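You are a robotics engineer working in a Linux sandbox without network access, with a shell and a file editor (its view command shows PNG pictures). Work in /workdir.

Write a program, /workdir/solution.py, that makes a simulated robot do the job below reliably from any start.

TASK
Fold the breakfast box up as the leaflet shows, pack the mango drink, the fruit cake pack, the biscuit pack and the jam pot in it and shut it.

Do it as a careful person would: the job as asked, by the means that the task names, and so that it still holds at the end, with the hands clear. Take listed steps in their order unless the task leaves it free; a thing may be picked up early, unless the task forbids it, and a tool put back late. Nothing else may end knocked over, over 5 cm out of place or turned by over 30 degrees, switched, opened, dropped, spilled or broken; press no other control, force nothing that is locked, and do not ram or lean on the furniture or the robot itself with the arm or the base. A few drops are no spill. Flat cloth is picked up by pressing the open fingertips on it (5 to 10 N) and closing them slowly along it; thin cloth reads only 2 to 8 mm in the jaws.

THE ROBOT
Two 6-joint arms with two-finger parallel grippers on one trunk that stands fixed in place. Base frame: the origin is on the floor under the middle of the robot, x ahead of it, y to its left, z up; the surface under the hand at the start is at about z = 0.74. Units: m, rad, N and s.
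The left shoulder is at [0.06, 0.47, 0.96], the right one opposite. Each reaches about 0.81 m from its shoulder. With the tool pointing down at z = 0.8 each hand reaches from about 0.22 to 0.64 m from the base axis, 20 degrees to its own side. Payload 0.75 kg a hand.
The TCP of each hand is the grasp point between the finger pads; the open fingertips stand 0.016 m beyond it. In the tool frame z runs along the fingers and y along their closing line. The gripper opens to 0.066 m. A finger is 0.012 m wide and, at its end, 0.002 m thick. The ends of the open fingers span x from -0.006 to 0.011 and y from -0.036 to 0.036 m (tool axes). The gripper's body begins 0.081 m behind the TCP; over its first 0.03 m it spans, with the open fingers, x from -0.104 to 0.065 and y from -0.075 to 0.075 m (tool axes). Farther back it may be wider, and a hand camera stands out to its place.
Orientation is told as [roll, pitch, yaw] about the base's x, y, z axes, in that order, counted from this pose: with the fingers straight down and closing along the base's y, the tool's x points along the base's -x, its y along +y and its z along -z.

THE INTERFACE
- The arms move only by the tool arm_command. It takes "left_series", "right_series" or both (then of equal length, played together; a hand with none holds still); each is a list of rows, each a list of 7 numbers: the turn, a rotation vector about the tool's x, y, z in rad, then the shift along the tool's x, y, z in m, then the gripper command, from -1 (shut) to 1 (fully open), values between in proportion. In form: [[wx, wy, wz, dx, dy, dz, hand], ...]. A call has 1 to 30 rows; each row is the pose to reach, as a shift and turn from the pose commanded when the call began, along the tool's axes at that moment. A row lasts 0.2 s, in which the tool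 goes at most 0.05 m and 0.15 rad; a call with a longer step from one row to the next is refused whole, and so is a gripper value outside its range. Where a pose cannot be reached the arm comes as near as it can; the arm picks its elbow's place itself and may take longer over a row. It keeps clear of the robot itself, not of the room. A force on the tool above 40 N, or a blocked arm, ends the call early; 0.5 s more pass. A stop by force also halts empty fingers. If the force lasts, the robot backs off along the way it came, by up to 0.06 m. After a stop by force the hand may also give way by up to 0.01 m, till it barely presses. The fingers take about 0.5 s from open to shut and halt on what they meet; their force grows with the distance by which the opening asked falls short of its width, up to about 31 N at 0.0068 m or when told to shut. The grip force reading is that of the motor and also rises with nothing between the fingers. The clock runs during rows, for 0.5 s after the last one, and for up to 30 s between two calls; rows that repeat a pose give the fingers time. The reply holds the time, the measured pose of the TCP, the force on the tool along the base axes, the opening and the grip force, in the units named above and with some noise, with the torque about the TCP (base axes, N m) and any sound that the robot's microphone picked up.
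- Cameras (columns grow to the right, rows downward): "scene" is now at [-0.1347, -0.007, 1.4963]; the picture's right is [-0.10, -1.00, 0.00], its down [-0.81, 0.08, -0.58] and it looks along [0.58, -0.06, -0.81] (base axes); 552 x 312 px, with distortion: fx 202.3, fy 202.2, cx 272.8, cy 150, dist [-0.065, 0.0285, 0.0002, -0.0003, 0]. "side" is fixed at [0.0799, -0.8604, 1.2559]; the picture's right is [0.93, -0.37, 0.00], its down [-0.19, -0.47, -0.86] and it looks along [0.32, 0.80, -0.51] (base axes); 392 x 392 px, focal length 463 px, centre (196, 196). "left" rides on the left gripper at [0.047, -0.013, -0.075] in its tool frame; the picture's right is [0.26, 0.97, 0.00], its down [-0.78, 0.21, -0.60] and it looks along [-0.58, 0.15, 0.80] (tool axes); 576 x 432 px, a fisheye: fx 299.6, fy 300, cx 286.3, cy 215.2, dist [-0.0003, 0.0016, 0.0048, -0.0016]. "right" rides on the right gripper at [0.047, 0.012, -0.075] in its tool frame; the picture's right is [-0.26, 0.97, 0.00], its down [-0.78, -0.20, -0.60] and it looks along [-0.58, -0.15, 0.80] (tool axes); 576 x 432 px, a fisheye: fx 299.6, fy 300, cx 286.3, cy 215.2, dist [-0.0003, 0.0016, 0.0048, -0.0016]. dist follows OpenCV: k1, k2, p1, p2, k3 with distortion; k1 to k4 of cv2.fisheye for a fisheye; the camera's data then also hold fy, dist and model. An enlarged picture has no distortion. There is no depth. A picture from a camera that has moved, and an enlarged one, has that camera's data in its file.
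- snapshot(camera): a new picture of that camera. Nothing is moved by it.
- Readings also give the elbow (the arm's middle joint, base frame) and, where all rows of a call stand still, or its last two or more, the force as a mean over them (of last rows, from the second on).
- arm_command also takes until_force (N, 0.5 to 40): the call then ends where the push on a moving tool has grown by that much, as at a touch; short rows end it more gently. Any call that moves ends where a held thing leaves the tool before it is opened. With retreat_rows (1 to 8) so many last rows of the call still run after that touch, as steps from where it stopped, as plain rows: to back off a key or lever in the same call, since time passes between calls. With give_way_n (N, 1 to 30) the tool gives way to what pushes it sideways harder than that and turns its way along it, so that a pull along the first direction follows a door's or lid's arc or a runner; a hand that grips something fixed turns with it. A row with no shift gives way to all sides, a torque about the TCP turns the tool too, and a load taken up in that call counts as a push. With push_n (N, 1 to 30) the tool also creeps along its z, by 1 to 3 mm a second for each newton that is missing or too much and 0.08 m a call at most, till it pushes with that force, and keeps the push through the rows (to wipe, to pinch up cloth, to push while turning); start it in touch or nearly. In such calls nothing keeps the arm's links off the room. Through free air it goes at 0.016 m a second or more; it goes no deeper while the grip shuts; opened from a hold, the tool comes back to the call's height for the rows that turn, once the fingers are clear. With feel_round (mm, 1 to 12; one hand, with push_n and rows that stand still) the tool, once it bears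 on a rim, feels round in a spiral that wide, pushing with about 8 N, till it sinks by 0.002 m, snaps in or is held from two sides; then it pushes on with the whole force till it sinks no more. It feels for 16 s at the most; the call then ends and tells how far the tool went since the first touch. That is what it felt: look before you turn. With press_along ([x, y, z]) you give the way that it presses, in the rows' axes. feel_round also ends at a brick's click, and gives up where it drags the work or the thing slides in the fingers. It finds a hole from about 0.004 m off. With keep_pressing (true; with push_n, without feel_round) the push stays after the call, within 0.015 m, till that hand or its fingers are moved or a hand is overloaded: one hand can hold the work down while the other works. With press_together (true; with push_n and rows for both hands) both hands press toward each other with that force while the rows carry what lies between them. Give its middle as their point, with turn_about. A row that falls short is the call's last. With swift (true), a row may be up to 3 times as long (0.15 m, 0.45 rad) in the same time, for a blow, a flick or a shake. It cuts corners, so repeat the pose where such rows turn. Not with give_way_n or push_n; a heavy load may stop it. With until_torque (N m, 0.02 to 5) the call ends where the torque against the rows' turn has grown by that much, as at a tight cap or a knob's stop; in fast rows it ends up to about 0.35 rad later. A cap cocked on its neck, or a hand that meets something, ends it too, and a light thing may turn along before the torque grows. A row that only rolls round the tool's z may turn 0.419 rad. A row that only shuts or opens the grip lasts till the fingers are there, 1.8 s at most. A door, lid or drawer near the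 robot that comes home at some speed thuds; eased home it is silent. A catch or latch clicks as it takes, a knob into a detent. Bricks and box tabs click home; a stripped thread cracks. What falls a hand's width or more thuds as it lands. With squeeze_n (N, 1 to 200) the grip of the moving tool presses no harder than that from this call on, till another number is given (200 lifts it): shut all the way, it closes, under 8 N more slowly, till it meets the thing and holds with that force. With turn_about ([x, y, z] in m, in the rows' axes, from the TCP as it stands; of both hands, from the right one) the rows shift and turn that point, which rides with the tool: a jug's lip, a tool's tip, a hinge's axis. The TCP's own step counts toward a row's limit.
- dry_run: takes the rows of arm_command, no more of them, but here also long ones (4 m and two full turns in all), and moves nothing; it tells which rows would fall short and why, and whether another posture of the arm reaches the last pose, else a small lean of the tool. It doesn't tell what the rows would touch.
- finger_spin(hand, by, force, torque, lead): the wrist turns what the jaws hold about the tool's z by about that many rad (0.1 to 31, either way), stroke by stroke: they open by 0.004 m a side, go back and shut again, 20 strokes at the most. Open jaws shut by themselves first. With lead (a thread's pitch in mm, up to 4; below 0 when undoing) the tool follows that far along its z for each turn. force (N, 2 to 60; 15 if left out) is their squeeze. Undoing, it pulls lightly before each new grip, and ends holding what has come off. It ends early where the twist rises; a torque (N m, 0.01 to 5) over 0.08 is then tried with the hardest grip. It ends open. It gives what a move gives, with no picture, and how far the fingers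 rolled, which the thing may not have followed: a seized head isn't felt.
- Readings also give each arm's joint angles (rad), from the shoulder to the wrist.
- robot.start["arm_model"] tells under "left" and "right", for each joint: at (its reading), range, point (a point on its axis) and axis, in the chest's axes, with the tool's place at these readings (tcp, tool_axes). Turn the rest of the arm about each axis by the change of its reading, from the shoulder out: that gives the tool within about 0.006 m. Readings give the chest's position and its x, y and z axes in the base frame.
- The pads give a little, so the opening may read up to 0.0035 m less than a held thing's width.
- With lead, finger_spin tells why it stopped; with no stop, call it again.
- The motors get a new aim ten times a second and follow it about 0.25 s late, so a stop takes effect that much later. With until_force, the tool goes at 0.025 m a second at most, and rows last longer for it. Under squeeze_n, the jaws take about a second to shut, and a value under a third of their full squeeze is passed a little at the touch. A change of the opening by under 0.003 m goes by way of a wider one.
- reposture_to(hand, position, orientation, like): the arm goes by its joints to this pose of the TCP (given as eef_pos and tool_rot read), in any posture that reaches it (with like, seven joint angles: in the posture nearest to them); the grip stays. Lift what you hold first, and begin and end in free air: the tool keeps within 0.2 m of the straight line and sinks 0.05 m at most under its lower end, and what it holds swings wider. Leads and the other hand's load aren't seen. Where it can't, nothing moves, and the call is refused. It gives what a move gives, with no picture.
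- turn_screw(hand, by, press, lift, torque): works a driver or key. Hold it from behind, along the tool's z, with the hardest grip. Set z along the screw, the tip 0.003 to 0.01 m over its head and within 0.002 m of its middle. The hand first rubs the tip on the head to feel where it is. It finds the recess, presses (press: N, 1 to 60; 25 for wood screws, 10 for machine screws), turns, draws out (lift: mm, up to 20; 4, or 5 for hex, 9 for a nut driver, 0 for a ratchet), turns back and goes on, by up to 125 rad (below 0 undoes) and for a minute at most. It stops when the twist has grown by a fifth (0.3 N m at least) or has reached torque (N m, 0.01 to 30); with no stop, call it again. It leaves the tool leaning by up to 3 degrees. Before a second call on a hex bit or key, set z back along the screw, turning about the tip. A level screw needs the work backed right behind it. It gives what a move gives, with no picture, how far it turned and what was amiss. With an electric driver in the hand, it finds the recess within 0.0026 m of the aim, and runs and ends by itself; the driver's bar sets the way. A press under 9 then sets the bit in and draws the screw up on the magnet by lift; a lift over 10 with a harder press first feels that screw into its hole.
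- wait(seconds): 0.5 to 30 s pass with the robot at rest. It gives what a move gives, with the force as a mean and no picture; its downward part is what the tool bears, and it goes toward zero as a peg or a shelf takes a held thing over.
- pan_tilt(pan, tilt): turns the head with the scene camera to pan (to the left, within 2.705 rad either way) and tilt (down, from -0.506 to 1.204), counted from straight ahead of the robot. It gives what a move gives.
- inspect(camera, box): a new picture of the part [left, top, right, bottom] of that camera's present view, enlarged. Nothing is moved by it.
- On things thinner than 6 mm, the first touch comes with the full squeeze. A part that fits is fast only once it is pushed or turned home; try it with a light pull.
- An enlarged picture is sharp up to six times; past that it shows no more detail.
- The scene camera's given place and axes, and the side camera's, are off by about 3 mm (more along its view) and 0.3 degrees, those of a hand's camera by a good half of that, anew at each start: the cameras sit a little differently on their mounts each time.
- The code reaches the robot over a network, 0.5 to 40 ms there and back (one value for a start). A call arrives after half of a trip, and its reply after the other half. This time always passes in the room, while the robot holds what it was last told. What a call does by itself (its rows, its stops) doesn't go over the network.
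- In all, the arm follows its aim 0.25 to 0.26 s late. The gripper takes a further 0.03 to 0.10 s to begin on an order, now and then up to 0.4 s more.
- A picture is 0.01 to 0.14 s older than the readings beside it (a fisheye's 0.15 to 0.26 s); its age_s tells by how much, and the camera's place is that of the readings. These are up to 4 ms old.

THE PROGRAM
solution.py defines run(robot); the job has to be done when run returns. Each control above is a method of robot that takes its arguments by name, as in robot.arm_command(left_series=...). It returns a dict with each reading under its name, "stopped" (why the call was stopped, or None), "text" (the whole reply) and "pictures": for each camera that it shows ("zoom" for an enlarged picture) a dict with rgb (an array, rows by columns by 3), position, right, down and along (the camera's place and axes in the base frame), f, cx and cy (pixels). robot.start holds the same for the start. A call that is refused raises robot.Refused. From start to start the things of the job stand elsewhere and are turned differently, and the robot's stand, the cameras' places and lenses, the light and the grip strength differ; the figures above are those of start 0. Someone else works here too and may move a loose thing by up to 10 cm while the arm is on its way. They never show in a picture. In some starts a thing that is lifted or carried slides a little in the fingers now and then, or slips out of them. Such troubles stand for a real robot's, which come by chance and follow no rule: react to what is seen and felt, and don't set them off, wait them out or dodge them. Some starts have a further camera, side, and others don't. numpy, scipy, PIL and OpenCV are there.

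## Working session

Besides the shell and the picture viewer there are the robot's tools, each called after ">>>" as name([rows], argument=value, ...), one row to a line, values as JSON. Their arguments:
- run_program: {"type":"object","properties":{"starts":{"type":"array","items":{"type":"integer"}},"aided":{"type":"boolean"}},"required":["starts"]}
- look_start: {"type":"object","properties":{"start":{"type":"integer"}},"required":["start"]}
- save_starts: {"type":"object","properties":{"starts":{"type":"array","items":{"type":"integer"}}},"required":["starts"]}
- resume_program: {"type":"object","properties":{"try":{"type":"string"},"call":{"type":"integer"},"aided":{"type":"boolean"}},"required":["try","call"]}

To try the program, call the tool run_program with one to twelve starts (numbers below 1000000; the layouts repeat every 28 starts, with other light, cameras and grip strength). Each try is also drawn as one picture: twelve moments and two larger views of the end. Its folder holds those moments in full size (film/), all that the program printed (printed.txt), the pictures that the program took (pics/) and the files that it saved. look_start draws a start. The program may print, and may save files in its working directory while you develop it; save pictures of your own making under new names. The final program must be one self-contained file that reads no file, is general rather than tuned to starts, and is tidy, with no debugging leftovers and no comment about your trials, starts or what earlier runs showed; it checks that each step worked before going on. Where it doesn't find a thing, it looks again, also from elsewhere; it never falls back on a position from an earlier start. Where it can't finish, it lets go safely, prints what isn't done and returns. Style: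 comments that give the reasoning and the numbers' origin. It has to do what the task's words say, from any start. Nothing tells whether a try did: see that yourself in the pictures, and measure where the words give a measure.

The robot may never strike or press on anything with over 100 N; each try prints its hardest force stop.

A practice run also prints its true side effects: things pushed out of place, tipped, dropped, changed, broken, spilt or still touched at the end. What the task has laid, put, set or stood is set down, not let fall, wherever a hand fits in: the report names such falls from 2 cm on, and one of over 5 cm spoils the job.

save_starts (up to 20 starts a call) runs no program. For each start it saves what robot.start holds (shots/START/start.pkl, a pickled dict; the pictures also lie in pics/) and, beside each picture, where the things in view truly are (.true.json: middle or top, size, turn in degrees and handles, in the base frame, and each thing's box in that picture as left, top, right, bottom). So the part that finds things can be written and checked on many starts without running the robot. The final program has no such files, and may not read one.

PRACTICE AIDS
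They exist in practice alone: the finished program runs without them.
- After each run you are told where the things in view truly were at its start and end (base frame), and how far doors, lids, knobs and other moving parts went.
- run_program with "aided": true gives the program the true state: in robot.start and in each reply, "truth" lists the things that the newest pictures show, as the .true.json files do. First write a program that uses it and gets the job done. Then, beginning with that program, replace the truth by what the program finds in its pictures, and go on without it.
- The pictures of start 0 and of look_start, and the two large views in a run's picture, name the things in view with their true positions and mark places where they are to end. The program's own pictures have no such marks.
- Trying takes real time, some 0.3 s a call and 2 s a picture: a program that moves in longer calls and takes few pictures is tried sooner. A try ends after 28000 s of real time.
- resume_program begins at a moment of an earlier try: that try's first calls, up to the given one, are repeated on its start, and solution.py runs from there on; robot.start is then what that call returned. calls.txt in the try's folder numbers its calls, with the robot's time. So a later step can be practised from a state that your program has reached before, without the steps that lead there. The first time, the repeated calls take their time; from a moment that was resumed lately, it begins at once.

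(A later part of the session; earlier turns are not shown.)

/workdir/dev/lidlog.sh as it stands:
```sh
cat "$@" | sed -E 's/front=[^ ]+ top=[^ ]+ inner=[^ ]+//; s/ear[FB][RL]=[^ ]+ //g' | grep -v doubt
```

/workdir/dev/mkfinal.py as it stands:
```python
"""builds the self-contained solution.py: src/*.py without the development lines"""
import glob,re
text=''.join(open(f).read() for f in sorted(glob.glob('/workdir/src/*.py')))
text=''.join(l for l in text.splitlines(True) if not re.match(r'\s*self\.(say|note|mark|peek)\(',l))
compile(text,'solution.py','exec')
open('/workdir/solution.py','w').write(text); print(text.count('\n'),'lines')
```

>>> resume_program(try="068_start119", call=355, aided=true)

```text
start 119: the program ran to its end; ended at 685 s after 39 calls; force stops 0; side effects: none; picture: runs/077_start119/film.png
truly, at the start (base frame, m): breakfast box middle [0.462, 0.07, 0.741], turned -175.0 degrees; mango drink middle [0.319, 0.318, 0.756], turned 78.0 degrees; breakfast box inside top [0.462, 0.068, 0.743], turned -175.0 degrees; fruit cake pack middle [0.329, 0.442, 0.756], turned -48.0 degrees; biscuit pack middle [0.327, -0.371, 0.753], turned -134.0 degrees; jam pot middle [0.445, -0.479, 0.757], turned 174.0 degrees; breakfast box right front ear middle [0.329, 0.175, 0.741], turned to -0.0 degrees (shut 90.0, open 0.0); breakfast box wall top middle [0.448, 0.215, 0.741], turned to -0.0 degrees (shut 90.0, open 0.0); breakfast box inner wall middle [0.446, 0.244, 0.741], turned to -0.0 degrees (shut 90.0, open 0.0); breakfast box front wall middle [0.451, 0.187, 0.741], turned to -0.0 degrees (shut 90.0, open 0.0); breakfast box right side middle [0.341, 0.058, 0.741], turned to 0.0 degrees (shut 90.0, open 0.0);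 breakfast box left front ear middle [0.572, 0.198, 0.741], turned to -0.0 degrees (shut 90.0, open 0.0); breakfast box right back ear middle [0.352, -0.058, 0.741], turned to 0.0 degrees (shut 90.0, open 0.0); breakfast box left side middle [0.584, 0.081, 0.741], turned to 0.0 degrees (shut 90.0, open 0.0); breakfast box right lid wing middle [0.373, -0.172, 0.741], turned to 0.0 degrees (shut 90.0, open 0.0); breakfast box back wall middle [0.473, -0.047, 0.741], turned to -0.0 degrees (shut 90.0, open 0.0)
truly, at the end (base frame, m): breakfast box middle [0.394, 0.033, 0.741], turned -178.0 degrees; mango drink middle [0.432, 0.062, 0.759], turned 91.0 degrees; fruit cake pack middle [0.353, 0.06, 0.759], turned -88.0 degrees; biscuit pack middle [0.355, -0.019, 0.756], turned 1.0 degrees; jam pot middle [0.437, -0.025, 0.76], turned -133.0 degrees; breakfast box wall top middle [0.391, 0.121, 0.792], turned to 92.9 degrees (shut 90.0, open 0.0); breakfast box front wall middle [0.391, 0.125, 0.767], turned to 89.5 degrees (shut 90.0, open 0.0); breakfast box back wall middle [0.397, -0.06, 0.767], turned to 87.7 degrees (shut 90.0, open 0.0); breakfast box inner wall middle [0.391, 0.118, 0.767], turned to 86.3 degrees (shut 90.0, open 0.0); breakfast box lid flap middle [0.392, 0.113, 0.765], turned to 85.2 degrees (shut 90.0, open 0.0); breakfast box right back ear middle [0.329, -0.058, 0.767], turned to 89.4 degrees (shut 90.0, open 0.0); breakfast box left back ear middle [0.465, -0.053, 0.767], turned to 89.5 degrees (shut 90.0, open 0.0); breakfast box lid middle [0.394, 0.026, 0.789], turned to 94.5 degrees (shut 90.0, open 0.0); breakfast box right lid wing middle [0.302, 0.026, 0.769], turned to 89.8 degrees (shut 90.0, open 0.0); breakfast box left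 lid wing middle [0.487, 0.032, 0.769], turned to 88.1 degrees (shut 90.0, open 0.0); breakfast box right side middle [0.298, 0.03, 0.767], turned to 89.6 degrees (shut 90.0, open 0.0)
truly, parts that move: breakfast box right front ear turns from 90 (shut) to 0 (open) degrees: -0 at the start, -0 to -0 on the way, -0 at the end; breakfast box wall top turns from 90 (shut) to 0 (open) degrees: -0 at the start, -0 to 94.3 on the way, 92.9 at the end; breakfast box inner wall turns from 90 (shut) to 0 (open) degrees: -0 at the start, -0 to 86.3 on the way, 86.3 at the end; breakfast box front wall turns from 90 (shut) to 0 (open) degrees: -0 at the start, -0 to 90.5 on the way, 89.5 at the end; breakfast box right side turns from 90 (shut) to 0 (open) degrees: 0 at the start, 0 to 89.7 on the way, 89.6 at the end; breakfast box left front ear turns from 90 (shut) to 0 (open) degrees: -0 at the start, -0 to -0 on the way, -0 at the end; breakfast box right back ear turns from 90 (shut) to 0 (open) degrees: 0 at the start, 0 to 97.7 on the way, 89.4 at the end; breakfast box left side turns from 90 (shut) to 0 (open) degrees: 0 at the start, 0 to 91 on the way, 90.8 at the end
```

```bash
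cd /workdir && dev/lidlog.sh runs/077_start119/dev.txt | sed -E 's/side[RL]=[^ ]+ //g' | sed -n 7,16p | cut -c1-170; python3 dev/mkfinal.py && cp solution.py keep/solution_078.py && cp -r src keep/src_078; tail -16 solution.py
```

```text
   located (192, 0.025, {'lid': 30})
   slope 29.5
beside 375 649.0 l [-115.4    3.1  150.6] F [ 7. -5.  2.] 0.0  back=90.3 lid=28.4 flap=59.0 wingR=90.1 wingL=86.4 err[5.1 3.3 0.3]
held in 376 650.5 l [-94.1   3.1 151.7] F [-9.  5. -3.] 0.0  back=89.9 lid=28.3 flap=59.0 wingR=90.1 wingL=102.6 err[ 6.4  2.1 -0.6]
guided 377 652.7 l [-96.7 -31.8 113.9] F [-2. -1.  1.] 0.0  back=90.5 lid=45.3 flap=44.6 wingR=90.1 wingL=110.9 err[  3.8 -11.7  -0.8]
(52, 6) 380 657.7 r [ 1.1 74.6 58.9] F [-2. -2.  2.] 66.0  back=90.5 lid=49.4 flap=50.1 wingR=90.1 wingL=88.8 err[ 3.4 -3.2 -0.4]
(59, 7) 381 658.9 r [ 1.9 73.  53.7] F [4. 6. 2.] 66.0  back=90.5 lid=59.5 flap=50.1 wingR=90.1 wingL=88.9 err[ 3.4 -3.2 -0.4]
(66, 7) 382 660.0 r [ 1.9 71.7 50.3] F [5. 8. 5.] 66.0  back=90.5 lid=67.6 flap=50.1 wingR=90.1 wingL=88.9 err[ 3.4 -2.9 -0.4]
   located (143, 0.008, {'lid': 69})
   slope 69.4
1811 lines
        print(f'Giving up: {failure}. Not done: {", ".join(left)}.')
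        try:
            self.let_go()
        except Failed as stop:
            print(f'The hands are not parked: {stop}.')


def run(robot):
    job = Job(robot)
    try:
        job.work()
    # Whatever has gone wrong, the hands must not be left pressing on the work.
    except Exception as failure:
        job.give_up(failure)
    else:
        print('The box is folded, packed and shut.')
```

>>> run_program(starts=[125,126,127,128,129,130,131,132,133,134,135,139])

```text
start 125: the program ran to its end; ended at 706 s after 392 calls; force stops 0; side effects: none; picture: runs/078_start125/film.png
truly, at the start (base frame, m): breakfast box middle [0.454, 0.052, 0.741], turned -169.0 degrees; mango drink middle [0.385, 0.368, 0.756], turned -100.0 degrees; breakfast box inside top [0.455, 0.05, 0.743], turned -169.0 degrees; fruit cake pack middle [0.558, 0.322, 0.756], turned -133.0 degrees; biscuit pack middle [0.292, -0.347, 0.753], turned -40.0 degrees; jam pot middle [0.395, -0.351, 0.757], turned -149.0 degrees; breakfast box inner wall middle [0.42, 0.223, 0.741], turned to -0.0 degrees (shut 90.0, open 0.0); breakfast box wall top middle [0.425, 0.195, 0.741], turned to -0.0 degrees (shut 90.0, open 0.0); breakfast box front wall middle [0.431, 0.167, 0.741], turned to -0.0 degrees (shut 90.0, open 0.0); breakfast box right front ear middle [0.311, 0.143, 0.741], turned to -0.0 degrees (shut 90.0, open 0.0); breakfast box right side middle [0.335, 0.027, 0.741], turned to 0.0 degrees (shut 90.0, open 0.0); breakfast box left front ear middle [0.55, 0.191, 0.741], turned to -0.0 degrees (shut 90.0, open 0.0); breakfast box right back ear middle [0.358, -0.087, 0.741], turned to 0.0 degrees (shut 90.0, open 0.0); breakfast box right lid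 wing middle [0.391, -0.199, 0.741], turned to 0.0 degrees (shut 90.0, open 0.0); breakfast box left side middle [0.574, 0.076, 0.741], turned to 0.0 degrees (shut 90.0, open 0.0); breakfast box back wall middle [0.478, -0.063, 0.741], turned to -0.0 degrees (shut 90.0, open 0.0)
truly, at the end (base frame, m): breakfast box middle [0.397, 0.017, 0.741], turned 179.0 degrees; mango drink middle [0.437, 0.035, 0.759], turned 89.0 degrees; breakfast box inside top [0.397, 0.015, 0.743], turned 179.0 degrees; fruit cake pack middle [0.358, 0.041, 0.759], turned 89.0 degrees; biscuit pack middle [0.357, -0.034, 0.756], turned -1.0 degrees; jam pot middle [0.437, -0.044, 0.76], turned 45.0 degrees; breakfast box wall top middle [0.398, 0.105, 0.793], turned to 89.6 degrees (shut 90.0, open 0.0); breakfast box front wall middle [0.398, 0.109, 0.767], turned to 89.4 degrees (shut 90.0, open 0.0); breakfast box back wall middle [0.396, -0.076, 0.767], turned to 87.7 degrees (shut 90.0, open 0.0); breakfast box inner wall middle [0.398, 0.102, 0.767], turned to 89.6 degrees (shut 90.0, open 0.0); breakfast box lid flap middle [0.398, 0.097, 0.767], turned to 86.0 degrees (shut 90.0, open 0.0); breakfast box left front ear middle [0.466, 0.104, 0.767], turned to 89.6 degrees (shut 90.0, open 0.0); breakfast box right front ear middle [0.331, 0.106, 0.767], turned to 89.6 degrees (shut 90.0, open 0.0); breakfast box right back ear middle [0.328, -0.071, 0.767], turned to 89.7 degrees (shut 90.0, open 0.0); breakfast box left back ear middle [0.464, -0.072, 0.767], turned to 89.7 degrees (shut 90.0, open 0.0); breakfast box lid middle [0.397, 0.01, 0.79], turned to 93.8 degrees (shut 90.0, open 0.0)
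truly, parts that move: breakfast box inner wall turns from 90 (shut) to 0 (open) degrees: -0 at the start, -0 to 113.1 on the way, 89.6 at the end; breakfast box wall top turns from 90 (shut) to 0 (open) degrees: -0 at the start, -0.2 to 97.5 on the way, 89.6 at the end; breakfast box front wall turns from 90 (shut) to 0 (open) degrees: -0 at the start, -0 to 90.7 on the way, 89.4 at the end; breakfast box right front ear turns from 90 (shut) to 0 (open) degrees: -0 at the start, -1.3 to 152.4 on the way, 89.6 at the end; breakfast box right side turns from 90 (shut) to 0 (open) degrees: 0 at the start, 0 to 134.7 on the way, 89.4 at the end; breakfast box left front ear turns from 90 (shut) to 0 (open) degrees: -0 at the start, -0.8 to 145.9 on the way, 89.6 at the end; breakfast box right back ear turns from 90 (shut) to 0 (open) degrees: 0 at the start, -1.3 to 159.9 on the way, 89.7 at the end; breakfast box right lid wing turns from 90 (shut) to 0 (open) degrees: 0 at the start, 0 to 153.7 on the way, 89.9 at the end
The box is folded, packed and shut.

start 126: the program ran to its end; ended at 691 s after 402 calls; force stops 0; side effects: none; picture: runs/078_start126/film.png
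truly, at the start (base frame, m): breakfast box middle [0.47, 0.091, 0.742], turned -169.0 degrees; mango drink middle [0.443, 0.334, 0.756], turned -21.0 degrees; breakfast box inside top [0.47, 0.09, 0.743], turned -169.0 degrees; fruit cake pack middle [0.56, 0.41, 0.756], turned -123.0 degrees; biscuit pack middle [0.436, -0.335, 0.753], turned 14.0 degrees; jam pot middle [0.585, -0.381, 0.757], turned -67.0 degrees; breakfast box right front ear middle [0.328, 0.184, 0.741], turned to 0.0 degrees (shut 90.0, open 0.0); breakfast box right side middle [0.35, 0.069, 0.742], turned to -0.0 degrees (shut 90.0, open 0.0); breakfast box right back ear middle [0.371, -0.046, 0.742], turned to 0.0 degrees (shut 90.0, open 0.0); breakfast box front wall middle [0.448, 0.206, 0.741], turned to 0.0 degrees (shut 90.0, open 0.0); breakfast box wall top middle [0.443, 0.235, 0.741], turned to 0.0 degrees (shut 90.0, open 0.0); breakfast box inner wall middle [0.437, 0.263, 0.741], turned to 0.0 degrees (shut 90.0, open 0.0); breakfast box right lid wing middle [0.403, -0.158, 0.741], turned to 0.0 degrees (shut 90.0, open 0.0); breakfast box back wall middle [0.491, -0.024, 0.742], turned to -0.0 degrees (shut 90.0, open 0.0); breakfast box lid middle [0.512, -0.134, 0.741], turned to 0.0 degrees (shut 90.0, open 0.0); breakfast box left front ear middle [0.568, 0.229, 0.741], turned to 0.0 degrees (shut 90.0, open 0.0)
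truly, at the end (base frame, m): breakfast box middle [0.389, 0.019, 0.741], turned -178.0 degrees; mango drink middle [0.425, 0.045, 0.759], turned 93.0 degrees; breakfast box inside top [0.389, 0.017, 0.743], turned -178.0 degrees; fruit cake pack middle [0.346, 0.044, 0.759], turned 92.0 degrees; biscuit pack middle [0.354, -0.033, 0.756], turned 1.0 degrees; jam pot middle [0.429, -0.038, 0.76], turned -43.0 degrees; breakfast box wall top middle [0.386, 0.107, 0.792], turned to 93.7 degrees (shut 90.0, open 0.0); breakfast box front wall middle [0.385, 0.111, 0.767], turned to 89.5 degrees (shut 90.0, open 0.0); breakfast box back wall middle [0.392, -0.074, 0.767], turned to 87.6 degrees (shut 90.0, open 0.0); breakfast box inner wall middle [0.386, 0.104, 0.767], turned to 85.5 degrees (shut 90.0, open 0.0); breakfast box lid flap middle [0.386, 0.099, 0.765], turned to 85.2 degrees (shut 90.0, open 0.0); breakfast box right front ear middle [0.318, 0.105, 0.767], turned to 89.6 degrees (shut 90.0, open 0.0); breakfast box left front ear middle [0.453, 0.11, 0.767], turned to 89.6 degrees (shut 90.0, open 0.0); breakfast box right back ear middle [0.324, -0.072, 0.767], turned to 89.5 degrees (shut 90.0, open 0.0); breakfast box left back ear middle [0.46, -0.067, 0.767], turned to 89.5 degrees (shut 90.0, open 0.0); breakfast box lid middle [0.389, 0.012, 0.789], turned to 94.5 degrees (shut 90.0, open 0.0)
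truly, parts that move: breakfast box right front ear turns from 90 (shut) to 0 (open) degrees: 0 at the start, -1.8 to 152.8 on the way, 89.6 at the end; breakfast box right side turns from 90 (shut) to 0 (open) degrees: -0 at the start, -0 to 135.3 on the way, 89.5 at the end; breakfast box right back ear turns from 90 (shut) to 0 (open) degrees: 0 at the start, -1.8 to 159 on the way, 89.5 at the end; breakfast box front wall turns from 90 (shut) to 0 (open) degrees: 0 at the start, -0.1 to 90.6 on the way, 89.5 at the end; breakfast box wall top turns from 90 (shut) to 0 (open) degrees: 0 at the start, -0.2 to 98.2 on the way, 93.7 at the end; breakfast box inner wall turns from 90 (shut) to 0 (open) degrees: 0 at the start, -0.1 to 113.1 on the way, 85.5 at the end; breakfast box right lid wing turns from 90 (shut) to 0 (open) degrees: 0 at the start, 0 to 154.6 on the way, 90.1 at the end; breakfast box back wall turns from 90 (shut) to 0 (open) degrees: -0 at the start, -2.1 to 90.5 on the way, 87.6 at the end
Trying again: the mango drink has slipped out.
The box is folded, packed and shut.

start 127: the program ran to its end; ended at 670 s after 387 calls; force stops 0; side effects: none; picture: runs/078_start127/film.png
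truly, at the start (base frame, m): breakfast box middle [0.315, 0.034, 0.741], turned -159.0 degrees; mango drink middle [0.24, 0.41, 0.756], turned 175.0 degrees; breakfast box inside top [0.315, 0.033, 0.743], turned -159.0 degrees; fruit cake pack middle [0.473, 0.421, 0.756], turned -8.0 degrees; biscuit pack middle [0.294, -0.47, 0.753], turned 100.0 degrees; jam pot middle [0.318, -0.35, 0.757], turned -151.0 degrees; breakfast box left front ear middle [0.387, 0.187, 0.741], turned to -0.0 degrees (shut 90.0, open 0.0); breakfast box front wall middle [0.273, 0.144, 0.741], turned to -0.0 degrees (shut 90.0, open 0.0); breakfast box wall top middle [0.262, 0.171, 0.741], turned to -0.0 degrees (shut 90.0, open 0.0); breakfast box left side middle [0.429, 0.078, 0.741], turned to 0.0 degrees (shut 90.0, open 0.0); breakfast box inner wall middle [0.252, 0.197, 0.741], turned to -0.0 degrees (shut 90.0, open 0.0); breakfast box back wall middle [0.356, -0.075, 0.741], turned to -0.0 degrees (shut 90.0, open 0.0); breakfast box lid middle [0.396, -0.18, 0.741], turned to 0.0 degrees (shut 90.0, open 0.0); breakfast box right back ear middle [0.242, -0.118, 0.741], turned to 0.0 degrees (shut 90.0, open 0.0); breakfast box right lid wing middle [0.293, -0.223, 0.741], turned to 0.0 degrees (shut 90.0, open 0.0); breakfast box left back ear middle [0.47, -0.032, 0.741], turned to 0.0 degrees (shut 90.0, open 0.0)
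truly, at the end (base frame, m): breakfast box middle [0.394, 0.021, 0.741], turned 180.0 degrees; mango drink middle [0.434, 0.043, 0.759], turned -90.0 degrees; breakfast box inside top [0.394, 0.019, 0.743], turned 180.0 degrees; fruit cake pack middle [0.355, 0.042, 0.759], turned -91.0 degrees; biscuit pack middle [0.355, -0.031, 0.756], turned 176.0 degrees; jam pot middle [0.433, -0.042, 0.76], turned 49.0 degrees; breakfast box wall top middle [0.395, 0.109, 0.792], turned to 94.1 degrees (shut 90.0, open 0.0); breakfast box front wall middle [0.395, 0.113, 0.767], turned to 89.5 degrees (shut 90.0, open 0.0); breakfast box back wall middle [0.394, -0.072, 0.767], turned to 87.6 degrees (shut 90.0, open 0.0); breakfast box inner wall middle [0.395, 0.106, 0.767], turned to 85.1 degrees (shut 90.0, open 0.0); breakfast box lid flap middle [0.395, 0.101, 0.765], turned to 85.2 degrees (shut 90.0, open 0.0); breakfast box left front ear middle [0.462, 0.109, 0.767], turned to 89.6 degrees (shut 90.0, open 0.0); breakfast box right back ear middle [0.326, -0.067, 0.767], turned to 89.5 degrees (shut 90.0, open 0.0); breakfast box left back ear middle [0.462, -0.068, 0.767], turned to 89.5 degrees (shut 90.0, open 0.0); breakfast box lid middle [0.394, 0.014, 0.789], turned to 94.5 degrees (shut 90.0, open 0.0); breakfast box right lid wing middle [0.302, 0.017, 0.769], turned to 89.6 degrees (shut 90.0, open 0.0)
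truly, parts that move: breakfast box left front ear turns from 90 (shut) to 0 (open) degrees: -0 at the start, -0.4 to 146.1 on the way, 89.6 at the end; breakfast box front wall turns from 90 (shut) to 0 (open) degrees: -0 at the start, -0.1 to 90.7 on the way, 89.5 at the end; breakfast box wall top turns from 90 (shut) to 0 (open) degrees: -0 at the start, -0.1 to 98 on the way, 94.1 at the end; breakfast box left side turns from 90 (shut) to 0 (open) degrees: 0 at the start, 0 to 134.2 on the way, 90.6 at the end; breakfast box inner wall turns from 90 (shut) to 0 (open) degrees: -0 at the start, -0.8 to 109.3 on the way, 85.1 at the end; breakfast box back wall turns from 90 (shut) to 0 (open) degrees: -0 at the start, -2.2 to 90.5 on the way, 87.6 at the end; breakfast box lid turns from 90 (shut) to 0 (open) degrees: 0 at the start, -2.8 to 94.5 on the way, 94.5 at the end; breakfast box right back ear turns from 90 (shut) to 0 (open) degrees: 0 at the start, -0.3 to 155.6 on the way, 89.5 at the end
The box is folded, packed and shut.

start 128: the program ran to its end; ended at 686 s after 393 calls; force stops 0; side effects: none; picture: runs/078_start128/film.png
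truly, at the start (base frame, m): breakfast box middle [0.397, 0.087, 0.741], turned 174.0 degrees; mango drink middle [0.37, 0.353, 0.756], turned -118.0 degrees; breakfast box inside top [0.397, 0.085, 0.743], turned 174.0 degrees; fruit cake pack middle [0.502, 0.369, 0.756], turned -169.0 degrees; biscuit pack middle [0.487, -0.417, 0.753], turned 118.0 degrees; jam pot middle [0.295, -0.455, 0.757], turned 159.0 degrees; breakfast box front wall middle [0.409, 0.203, 0.741], turned to -0.0 degrees (shut 90.0, open 0.0); breakfast box wall top middle [0.412, 0.232, 0.741], turned to -0.0 degrees (shut 90.0, open 0.0); breakfast box inner wall middle [0.415, 0.26, 0.741], turned to -0.0 degrees (shut 90.0, open 0.0); breakfast box right front ear middle [0.288, 0.215, 0.741], turned to -0.0 degrees (shut 90.0, open 0.0); breakfast box right side middle [0.276, 0.099, 0.741], turned to 0.0 degrees (shut 90.0, open 0.0); breakfast box left front ear middle [0.53, 0.192, 0.741], turned to -0.0 degrees (shut 90.0, open 0.0); breakfast box left side middle [0.519, 0.075, 0.741], turned to 0.0 degrees (shut 90.0, open 0.0); breakfast box lid middle [0.375, -0.142, 0.741], turned to 0.0 degrees (shut 90.0, open 0.0); breakfast box back wall middle [0.386, -0.03, 0.741], turned to -0.0 degrees (shut 90.0, open 0.0); breakfast box right lid wing middle [0.263, -0.134, 0.741], turned to 0.0 degrees (shut 90.0, open 0.0)
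truly, at the end (base frame, m): breakfast box middle [0.392, 0.027, 0.741], turned -177.0 degrees; mango drink middle [0.432, 0.052, 0.759], turned 92.0 degrees; breakfast box inside top [0.392, 0.025, 0.743], turned -177.0 degrees; fruit cake pack middle [0.35, 0.057, 0.759], turned -88.0 degrees; biscuit pack middle [0.359, -0.025, 0.756], turned 1.0 degrees; jam pot middle [0.433, -0.036, 0.76], turned 18.0 degrees; breakfast box wall top middle [0.388, 0.115, 0.792], turned to 93.8 degrees (shut 90.0, open 0.0); breakfast box front wall middle [0.388, 0.119, 0.767], turned to 89.5 degrees (shut 90.0, open 0.0); breakfast box back wall middle [0.396, -0.066, 0.767], turned to 87.6 degrees (shut 90.0, open 0.0); breakfast box inner wall middle [0.388, 0.111, 0.767], turned to 85.3 degrees (shut 90.0, open 0.0); breakfast box lid flap middle [0.389, 0.107, 0.765], turned to 85.2 degrees (shut 90.0, open 0.0); breakfast box right front ear middle [0.321, 0.112, 0.767], turned to 89.6 degrees (shut 90.0, open 0.0); breakfast box left front ear middle [0.455, 0.118, 0.767], turned to 89.6 degrees (shut 90.0, open 0.0); breakfast box right back ear middle [0.328, -0.065, 0.767], turned to 89.5 degrees (shut 90.0, open 0.0); breakfast box left back ear middle [0.464, -0.058, 0.767], turned to 89.5 degrees (shut 90.0, open 0.0); breakfast box lid middle [0.393, 0.02, 0.789], turned to 94.5 degrees (shut 90.0, open 0.0)
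truly, parts that move: breakfast box front wall turns from 90 (shut) to 0 (open) degrees: -0 at the start, -0.1 to 90.5 on the way, 89.5 at the end; breakfast box wall top turns from 90 (shut) to 0 (open) degrees: -0 at the start, -1.3 to 97.4 on the way, 93.8 at the end; breakfast box inner wall turns from 90 (shut) to 0 (open) degrees: -0 at the start, -0.4 to 111.4 on the way, 85.3 at the end; breakfast box right front ear turns from 90 (shut) to 0 (open) degrees: -0 at the start, -0.3 to 152.5 on the way, 89.6 at the end; breakfast box right side turns from 90 (shut) to 0 (open) degrees: 0 at the start, 0 to 133.6 on the way, 89.7 at the end; breakfast box left front ear turns from 90 (shut) to 0 (open) degrees: -0 at the start, -1 to 144.8 on the way, 89.6 at the end; breakfast box left side turns from 90 (shut) to 0 (open) degrees: 0 at the start, 0 to 134.7 on the way, 90.5 at the end; breakfast box lid turns from 90 (shut) to 0 (open) degrees: 0 at the start, -2.9 to 94.5 on the way, 94.5 at the end
The box is folded, packed and shut.

start 129: the program ran to its end; ended at 701 s after 397 calls; force stops 0; side effects: none; picture: runs/078_start129/film.png
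truly, at the start (base frame, m): breakfast box middle [0.455, 0.008, 0.741], turned -172.0 degrees; mango drink middle [0.4, 0.467, 0.756], turned 131.0 degrees; breakfast box inside top [0.455, 0.007, 0.743], turned -172.0 degrees; fruit cake pack middle [0.436, 0.339, 0.756], turned 52.0 degrees; biscuit pack middle [0.304, -0.38, 0.753], turned -111.0 degrees; jam pot middle [0.308, -0.238, 0.757], turned -98.0 degrees; breakfast box right back ear middle [0.351, -0.124, 0.741], turned to 0.0 degrees (shut 90.0, open 0.0); breakfast box inner wall middle [0.431, 0.181, 0.741], turned to -0.0 degrees (shut 90.0, open 0.0); breakfast box wall top middle [0.435, 0.153, 0.741], turned to -0.0 degrees (shut 90.0, open 0.0); breakfast box right lid wing middle [0.377, -0.238, 0.741], turned to 0.0 degrees (shut 90.0, open 0.0); breakfast box right side middle [0.334, -0.009, 0.741], turned to 0.0 degrees (shut 90.0, open 0.0); breakfast box front wall middle [0.439, 0.124, 0.741], turned to -0.0 degrees (shut 90.0, open 0.0); breakfast box right front ear middle [0.318, 0.108, 0.741], turned to -0.0 degrees (shut 90.0, open 0.0); breakfast box back wall middle [0.472, -0.108, 0.741], turned to -0.0 degrees (shut 90.0, open 0.0); breakfast box lid middle [0.487, -0.219, 0.741], turned to 0.0 degrees (shut 90.0, open 0.0); breakfast box left front ear middle [0.56, 0.142, 0.741], turned to -0.0 degrees (shut 90.0, open 0.0)
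truly, at the end (base frame, m): breakfast box middle [0.39, 0.03, 0.741], turned -178.0 degrees; mango drink middle [0.43, 0.054, 0.759], turned -88.0 degrees; breakfast box inside top [0.39, 0.028, 0.743], turned -178.0 degrees; fruit cake pack middle [0.35, 0.052, 0.759], turned 91.0 degrees; biscuit pack middle [0.345, -0.022, 0.756], turned -179.0 degrees; jam pot middle [0.43, -0.029, 0.76], turned -141.0 degrees; breakfast box wall top middle [0.387, 0.118, 0.792], turned to 93.0 degrees (shut 90.0, open 0.0); breakfast box front wall middle [0.387, 0.121, 0.767], turned to 89.5 degrees (shut 90.0, open 0.0); breakfast box back wall middle [0.392, -0.063, 0.767], turned to 87.6 degrees (shut 90.0, open 0.0); breakfast box inner wall middle [0.387, 0.114, 0.767], turned to 86.2 degrees (shut 90.0, open 0.0); breakfast box lid flap middle [0.388, 0.11, 0.765], turned to 85.2 degrees (shut 90.0, open 0.0); breakfast box right front ear middle [0.32, 0.116, 0.767], turned to 89.6 degrees (shut 90.0, open 0.0); breakfast box right back ear middle [0.324, -0.061, 0.767], turned to 89.4 degrees (shut 90.0, open 0.0); breakfast box left front ear middle [0.454, 0.12, 0.767], turned to 89.6 degrees (shut 90.0, open 0.0); breakfast box left back ear middle [0.46, -0.057, 0.767], turned to 89.5 degrees (shut 90.0, open 0.0); breakfast box lid middle [0.39, 0.022, 0.789], turned to 94.5 degrees (shut 90.0, open 0.0)
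truly, parts that move: breakfast box right back ear turns from 90 (shut) to 0 (open) degrees: 0 at the start, -0.3 to 160.1 on the way, 89.4 at the end; breakfast box inner wall turns from 90 (shut) to 0 (open) degrees: -0 at the start, -0.3 to 110.7 on the way, 86.2 at the end; breakfast box wall top turns from 90 (shut) to 0 (open) degrees: -0 at the start, -0.2 to 98.2 on the way, 93 at the end; breakfast box right lid wing turns from 90 (shut) to 0 (open) degrees: 0 at the start, 0 to 154 on the way, 89.6 at the end; breakfast box right side turns from 90 (shut) to 0 (open) degrees: 0 at the start, 0 to 133.9 on the way, 89.6 at the end; breakfast box front wall turns from 90 (shut) to 0 (open) degrees: -0 at the start, -0.1 to 90.6 on the way, 89.5 at the end; breakfast box right front ear turns from 90 (shut) to 0 (open) degrees: -0 at the start, -0.3 to 151.8 on the way, 89.6 at the end; breakfast box back wall turns from 90 (shut) to 0 (open) degrees: -0 at the start, -2.2 to 90.8 on the way, 87.6 at the end
The box is folded, packed and shut.

start 130: the program ran to its end; ended at 664 s after 380 calls; force stops 0; side effects: none; picture: runs/078_start130/film.png
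truly, at the start (base frame, m): breakfast box middle [0.383, 0.007, 0.741], turned -159.0 degrees; mango drink middle [0.32, 0.413, 0.756], turned -74.0 degrees; breakfast box inside top [0.383, 0.005, 0.743], turned -159.0 degrees; fruit cake pack middle [0.608, 0.31, 0.756], turned -92.0 degrees; biscuit pack middle [0.305, -0.343, 0.753], turned 139.0 degrees; jam pot middle [0.322, -0.481, 0.757], turned 43.0 degrees; breakfast box right lid wing middle [0.361, -0.251, 0.741], turned to 0.0 degrees (shut 90.0, open 0.0); breakfast box right back ear middle [0.31, -0.146, 0.741], turned to 0.0 degrees (shut 90.0, open 0.0); breakfast box lid middle [0.464, -0.208, 0.741], turned to 0.0 degrees (shut 90.0, open 0.0); breakfast box back wall middle [0.424, -0.103, 0.741], turned to -0.0 degrees (shut 90.0, open 0.0); breakfast box right front ear middle [0.227, 0.073, 0.741], turned to -0.0 degrees (shut 90.0, open 0.0); breakfast box lid flap middle [0.502, -0.308, 0.741], turned to 0.0 degrees (shut 90.0, open 0.0); breakfast box front wall middle [0.341, 0.116, 0.741], turned to -0.0 degrees (shut 90.0, open 0.0); breakfast box wall top middle [0.331, 0.143, 0.741], turned to -0.0 degrees (shut 90.0, open 0.0); breakfast box inner wall middle [0.321, 0.17, 0.741], turned to -0.0 degrees (shut 90.0, open 0.0); breakfast box right side middle [0.269, -0.037, 0.741], turned to 0.0 degrees (shut 90.0, open 0.0)
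truly, at the end (base frame, m): breakfast box middle [0.392, 0.023, 0.741], turned -178.0 degrees; mango drink middle [0.429, 0.045, 0.759], turned 92.0 degrees; breakfast box inside top [0.392, 0.021, 0.743], turned -178.0 degrees; fruit cake pack middle [0.351, 0.042, 0.759], turned -87.0 degrees; biscuit pack middle [0.358, -0.028, 0.756], turned 2.0 degrees; jam pot middle [0.434, -0.035, 0.76], turned -113.0 degrees; breakfast box wall top middle [0.388, 0.111, 0.792], turned to 93.4 degrees (shut 90.0, open 0.0); breakfast box front wall middle [0.388, 0.115, 0.767], turned to 89.5 degrees (shut 90.0, open 0.0); breakfast box back wall middle [0.395, -0.07, 0.767], turned to 87.6 degrees (shut 90.0, open 0.0); breakfast box inner wall middle [0.388, 0.108, 0.767], turned to 85.8 degrees (shut 90.0, open 0.0); breakfast box lid flap middle [0.388, 0.103, 0.765], turned to 85.2 degrees (shut 90.0, open 0.0); breakfast box right front ear middle [0.321, 0.109, 0.767], turned to 89.6 degrees (shut 90.0, open 0.0); breakfast box left front ear middle [0.455, 0.114, 0.767], turned to 89.6 degrees (shut 90.0, open 0.0); breakfast box right back ear middle [0.327, -0.068, 0.767], turned to 89.4 degrees (shut 90.0, open 0.0); breakfast box left back ear middle [0.463, -0.063, 0.767], turned to 89.4 degrees (shut 90.0, open 0.0); breakfast box lid middle [0.392, 0.016, 0.789], turned to 94.5 degrees (shut 90.0, open 0.0)
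truly, parts that move: breakfast box right lid wing turns from 90 (shut) to 0 (open) degrees: 0 at the start, 0 to 153.6 on the way, 89.9 at the end; breakfast box right back ear turns from 90 (shut) to 0 (open) degrees: 0 at the start, -1.8 to 160.1 on the way, 89.4 at the end; breakfast box lid turns from 90 (shut) to 0 (open) degrees: 0 at the start, -2.8 to 94.5 on the way, 94.5 at the end; breakfast box back wall turns from 90 (shut) to 0 (open) degrees: -0 at the start, -2.2 to 90.5 on the way, 87.6 at the end; breakfast box right front ear turns from 90 (shut) to 0 (open) degrees: -0 at the start, -1.9 to 154.3 on the way, 89.6 at the end; breakfast box lid flap turns from 90 (shut) to 0 (open) degrees: 0 at the start, -30.1 to 108.8 on the way, 85.2 at the end; breakfast box front wall turns from 90 (shut) to 0 (open) degrees: -0 at the start, -0.1 to 90.5 on the way, 89.5 at the end; breakfast box wall top turns from 90 (shut) to 0 (open) degrees: -0 at the start, -0.2 to 97.1 on the way, 93.4 at the end
The box is folded, packed and shut.

start 131: the program ran to its end; ended at 715 s after 409 calls; force stops 0; side effects: none; picture: runs/078_start131/film.png
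truly, at the start (base frame, m): breakfast box middle [0.455, -0.007, 0.741], turned -167.0 degrees; mango drink middle [0.356, 0.326, 0.756], turned 119.0 degrees; breakfast box inside top [0.456, -0.009, 0.743], turned -167.0 degrees; fruit cake pack middle [0.482, 0.325, 0.756], turned 132.0 degrees; biscuit pack middle [0.567, -0.435, 0.753], turned -116.0 degrees; jam pot middle [0.35, -0.287, 0.757], turned -117.0 degrees; breakfast box inner wall middle [0.415, 0.163, 0.741], turned to -0.0 degrees (shut 90.0, open 0.0); breakfast box wall top middle [0.421, 0.135, 0.741], turned to -0.0 degrees (shut 90.0, open 0.0); breakfast box front wall middle [0.428, 0.107, 0.741], turned to -0.0 degrees (shut 90.0, open 0.0); breakfast box right front ear middle [0.309, 0.079, 0.741], turned to -0.0 degrees (shut 90.0, open 0.0); breakfast box left front ear middle [0.547, 0.136, 0.741], turned to -0.0 degrees (shut 90.0, open 0.0); breakfast box right back ear middle [0.364, -0.149, 0.741], turned to 0.0 degrees (shut 90.0, open 0.0); breakfast box right lid wing middle [0.401, -0.259, 0.741], turned to 0.0 degrees (shut 90.0, open 0.0); breakfast box right side middle [0.337, -0.036, 0.741], turned to 0.0 degrees (shut 90.0, open 0.0); breakfast box lid middle [0.509, -0.23, 0.741], turned to 0.0 degrees (shut 90.0, open 0.0); breakfast box back wall middle [0.483, -0.121, 0.741], turned to -0.0 degrees (shut 90.0, open 0.0)
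truly, at the end (base frame, m): breakfast box middle [0.392, 0.019, 0.741], turned -180.0 degrees; mango drink middle [0.431, 0.041, 0.759], turned -89.0 degrees; breakfast box inside top [0.392, 0.017, 0.743], turned -180.0 degrees; fruit cake pack middle [0.351, 0.041, 0.759], turned 91.0 degrees; biscuit pack middle [0.356, -0.032, 0.756], turned -180.0 degrees; jam pot middle [0.435, -0.04, 0.76], turned -155.0 degrees; breakfast box wall top middle [0.391, 0.107, 0.792], turned to 94.3 degrees (shut 90.0, open 0.0); breakfast box front wall middle [0.391, 0.111, 0.767], turned to 89.5 degrees (shut 90.0, open 0.0); breakfast box back wall middle [0.393, -0.074, 0.767], turned to 87.6 degrees (shut 90.0, open 0.0); breakfast box inner wall middle [0.392, 0.103, 0.767], turned to 84.8 degrees (shut 90.0, open 0.0); breakfast box lid flap middle [0.392, 0.099, 0.765], turned to 85.2 degrees (shut 90.0, open 0.0); breakfast box left front ear middle [0.459, 0.108, 0.767], turned to 89.6 degrees (shut 90.0, open 0.0); breakfast box right front ear middle [0.324, 0.107, 0.767], turned to 89.6 degrees (shut 90.0, open 0.0); breakfast box right back ear middle [0.325, -0.07, 0.767], turned to 89.5 degrees (shut 90.0, open 0.0); breakfast box left back ear middle [0.461, -0.069, 0.767], turned to 89.5 degrees (shut 90.0, open 0.0); breakfast box lid middle [0.392, 0.012, 0.789], turned to 94.5 degrees (shut 90.0, open 0.0)
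truly, parts that move: breakfast box inner wall turns from 90 (shut) to 0 (open) degrees: -0 at the start, -0.1 to 110.7 on the way, 84.8 at the end; breakfast box wall top turns from 90 (shut) to 0 (open) degrees: -0 at the start, -0.2 to 97.5 on the way, 94.3 at the end; breakfast box front wall turns from 90 (shut) to 0 (open) degrees: -0 at the start, -0.1 to 90.5 on the way, 89.5 at the end; breakfast box right front ear turns from 90 (shut) to 0 (open) degrees: -0 at the start, -0.2 to 151 on the way, 89.6 at the end; breakfast box left front ear turns from 90 (shut) to 0 (open) degrees: -0 at the start, -0.4 to 145.8 on the way, 89.6 at the end; breakfast box right back ear turns from 90 (shut) to 0 (open) degrees: 0 at the start, -0.3 to 157.6 on the way, 89.5 at the end; breakfast box right lid wing turns from 90 (shut) to 0 (open) degrees: 0 at the start, 0 to 153.2 on the way, 89.6 at the end; breakfast box right side turns from 90 (shut) to 0 (open) degrees: 0 at the start, 0 to 134 on the way, 89.7 at the end
The box is folded, packed and shut.

start 132: the program ran to its end; ended at 698 s after 407 calls; force stops 0; side effects: none; picture: runs/078_start132/film.png
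truly, at the start (base frame, m): breakfast box middle [0.436, 0.033, 0.741], turned -175.0 degrees; mango drink middle [0.348, 0.32, 0.756], turned -20.0 degrees; breakfast box inside top [0.437, 0.031, 0.743], turned -175.0 degrees; fruit cake pack middle [0.458, 0.301, 0.756], turned 39.0 degrees; biscuit pack middle [0.368, -0.412, 0.753], turned -47.0 degrees; jam pot middle [0.588, -0.349, 0.757], turned -81.0 degrees; breakfast box back wall middle [0.446, -0.084, 0.741], turned to -0.0 degrees (shut 90.0, open 0.0); breakfast box right back ear middle [0.325, -0.093, 0.741], turned to 0.0 degrees (shut 90.0, open 0.0); breakfast box lid middle [0.455, -0.195, 0.741], turned to 0.0 degrees (shut 90.0, open 0.0); breakfast box right lid wing middle [0.344, -0.208, 0.741], turned to 0.0 degrees (shut 90.0, open 0.0); breakfast box right front ear middle [0.305, 0.14, 0.741], turned to -0.0 degrees (shut 90.0, open 0.0); breakfast box lid flap middle [0.464, -0.302, 0.741], turned to 0.0 degrees (shut 90.0, open 0.0); breakfast box right side middle [0.315, 0.023, 0.741], turned to 0.0 degrees (shut 90.0, open 0.0); breakfast box left lid wing middle [0.567, -0.189, 0.741], turned to 0.0 degrees (shut 90.0, open 0.0); breakfast box left back ear middle [0.568, -0.073, 0.741], turned to 0.0 degrees (shut 90.0, open 0.0); breakfast box front wall middle [0.427, 0.15, 0.741], turned to -0.0 degrees (shut 90.0, open 0.0)
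truly, at the end (base frame, m): breakfast box middle [0.39, 0.021, 0.741], turned -178.0 degrees; mango drink middle [0.428, 0.046, 0.759], turned 93.0 degrees; breakfast box inside top [0.39, 0.019, 0.743], turned -178.0 degrees; fruit cake pack middle [0.348, 0.039, 0.759], turned 92.0 degrees; biscuit pack middle [0.354, -0.032, 0.756], turned 2.0 degrees; jam pot middle [0.432, -0.035, 0.76], turned -58.0 degrees; breakfast box wall top middle [0.387, 0.11, 0.792], turned to 93.7 degrees (shut 90.0, open 0.0); breakfast box front wall middle [0.386, 0.113, 0.767], turned to 89.5 degrees (shut 90.0, open 0.0); breakfast box back wall middle [0.393, -0.072, 0.767], turned to 87.6 degrees (shut 90.0, open 0.0); breakfast box inner wall middle [0.387, 0.106, 0.767], turned to 85.5 degrees (shut 90.0, open 0.0); breakfast box lid flap middle [0.387, 0.101, 0.765], turned to 85.2 degrees (shut 90.0, open 0.0); breakfast box right front ear middle [0.319, 0.107, 0.767], turned to 89.6 degrees (shut 90.0, open 0.0); breakfast box left front ear middle [0.453, 0.112, 0.766], turned to 89.6 degrees (shut 90.0, open 0.0); breakfast box right back ear middle [0.325, -0.07, 0.767], turned to 89.4 degrees (shut 90.0, open 0.0); breakfast box left back ear middle [0.461, -0.065, 0.766], turned to 89.5 degrees (shut 90.0, open 0.0); breakfast box lid middle [0.39, 0.014, 0.789], turned to 94.5 degrees (shut 90.0, open 0.0)
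truly, parts that move: breakfast box back wall turns from 90 (shut) to 0 (open) degrees: -0 at the start, -2.2 to 90.5 on the way, 87.6 at the end; breakfast box right back ear turns from 90 (shut) to 0 (open) degrees: 0 at the start, -1.7 to 158.1 on the way, 89.4 at the end; breakfast box lid turns from 90 (shut) to 0 (open) degrees: 0 at the start, -2.6 to 94.5 on the way, 94.5 at the end; breakfast box right lid wing turns from 90 (shut) to 0 (open) degrees: 0 at the start, 0 to 153.9 on the way, 89.9 at the end; breakfast box right front ear turns from 90 (shut) to 0 (open) degrees: -0 at the start, -1.7 to 154.7 on the way, 89.6 at the end; breakfast box lid flap turns from 90 (shut) to 0 (open) degrees: 0 at the start, -32.5 to 107.6 on the way, 85.2 at the end; breakfast box right side turns from 90 (shut) to 0 (open) degrees: 0 at the start, 0 to 135.2 on the way, 89.7 at the end; breakfast box left lid wing turns from 90 (shut) to 0 (open) degrees: 0 at the start, -0.2 to 150.9 on the way, 88.5 at the end
Trying again: stopped in row 6 (left hand): the held thing left the tool.
The box is folded, packed and shut.

start 133: the program ran to its end; ended at 677 s after 386 calls; force stops 0; side effects: none; picture: runs/078_start133/film.png
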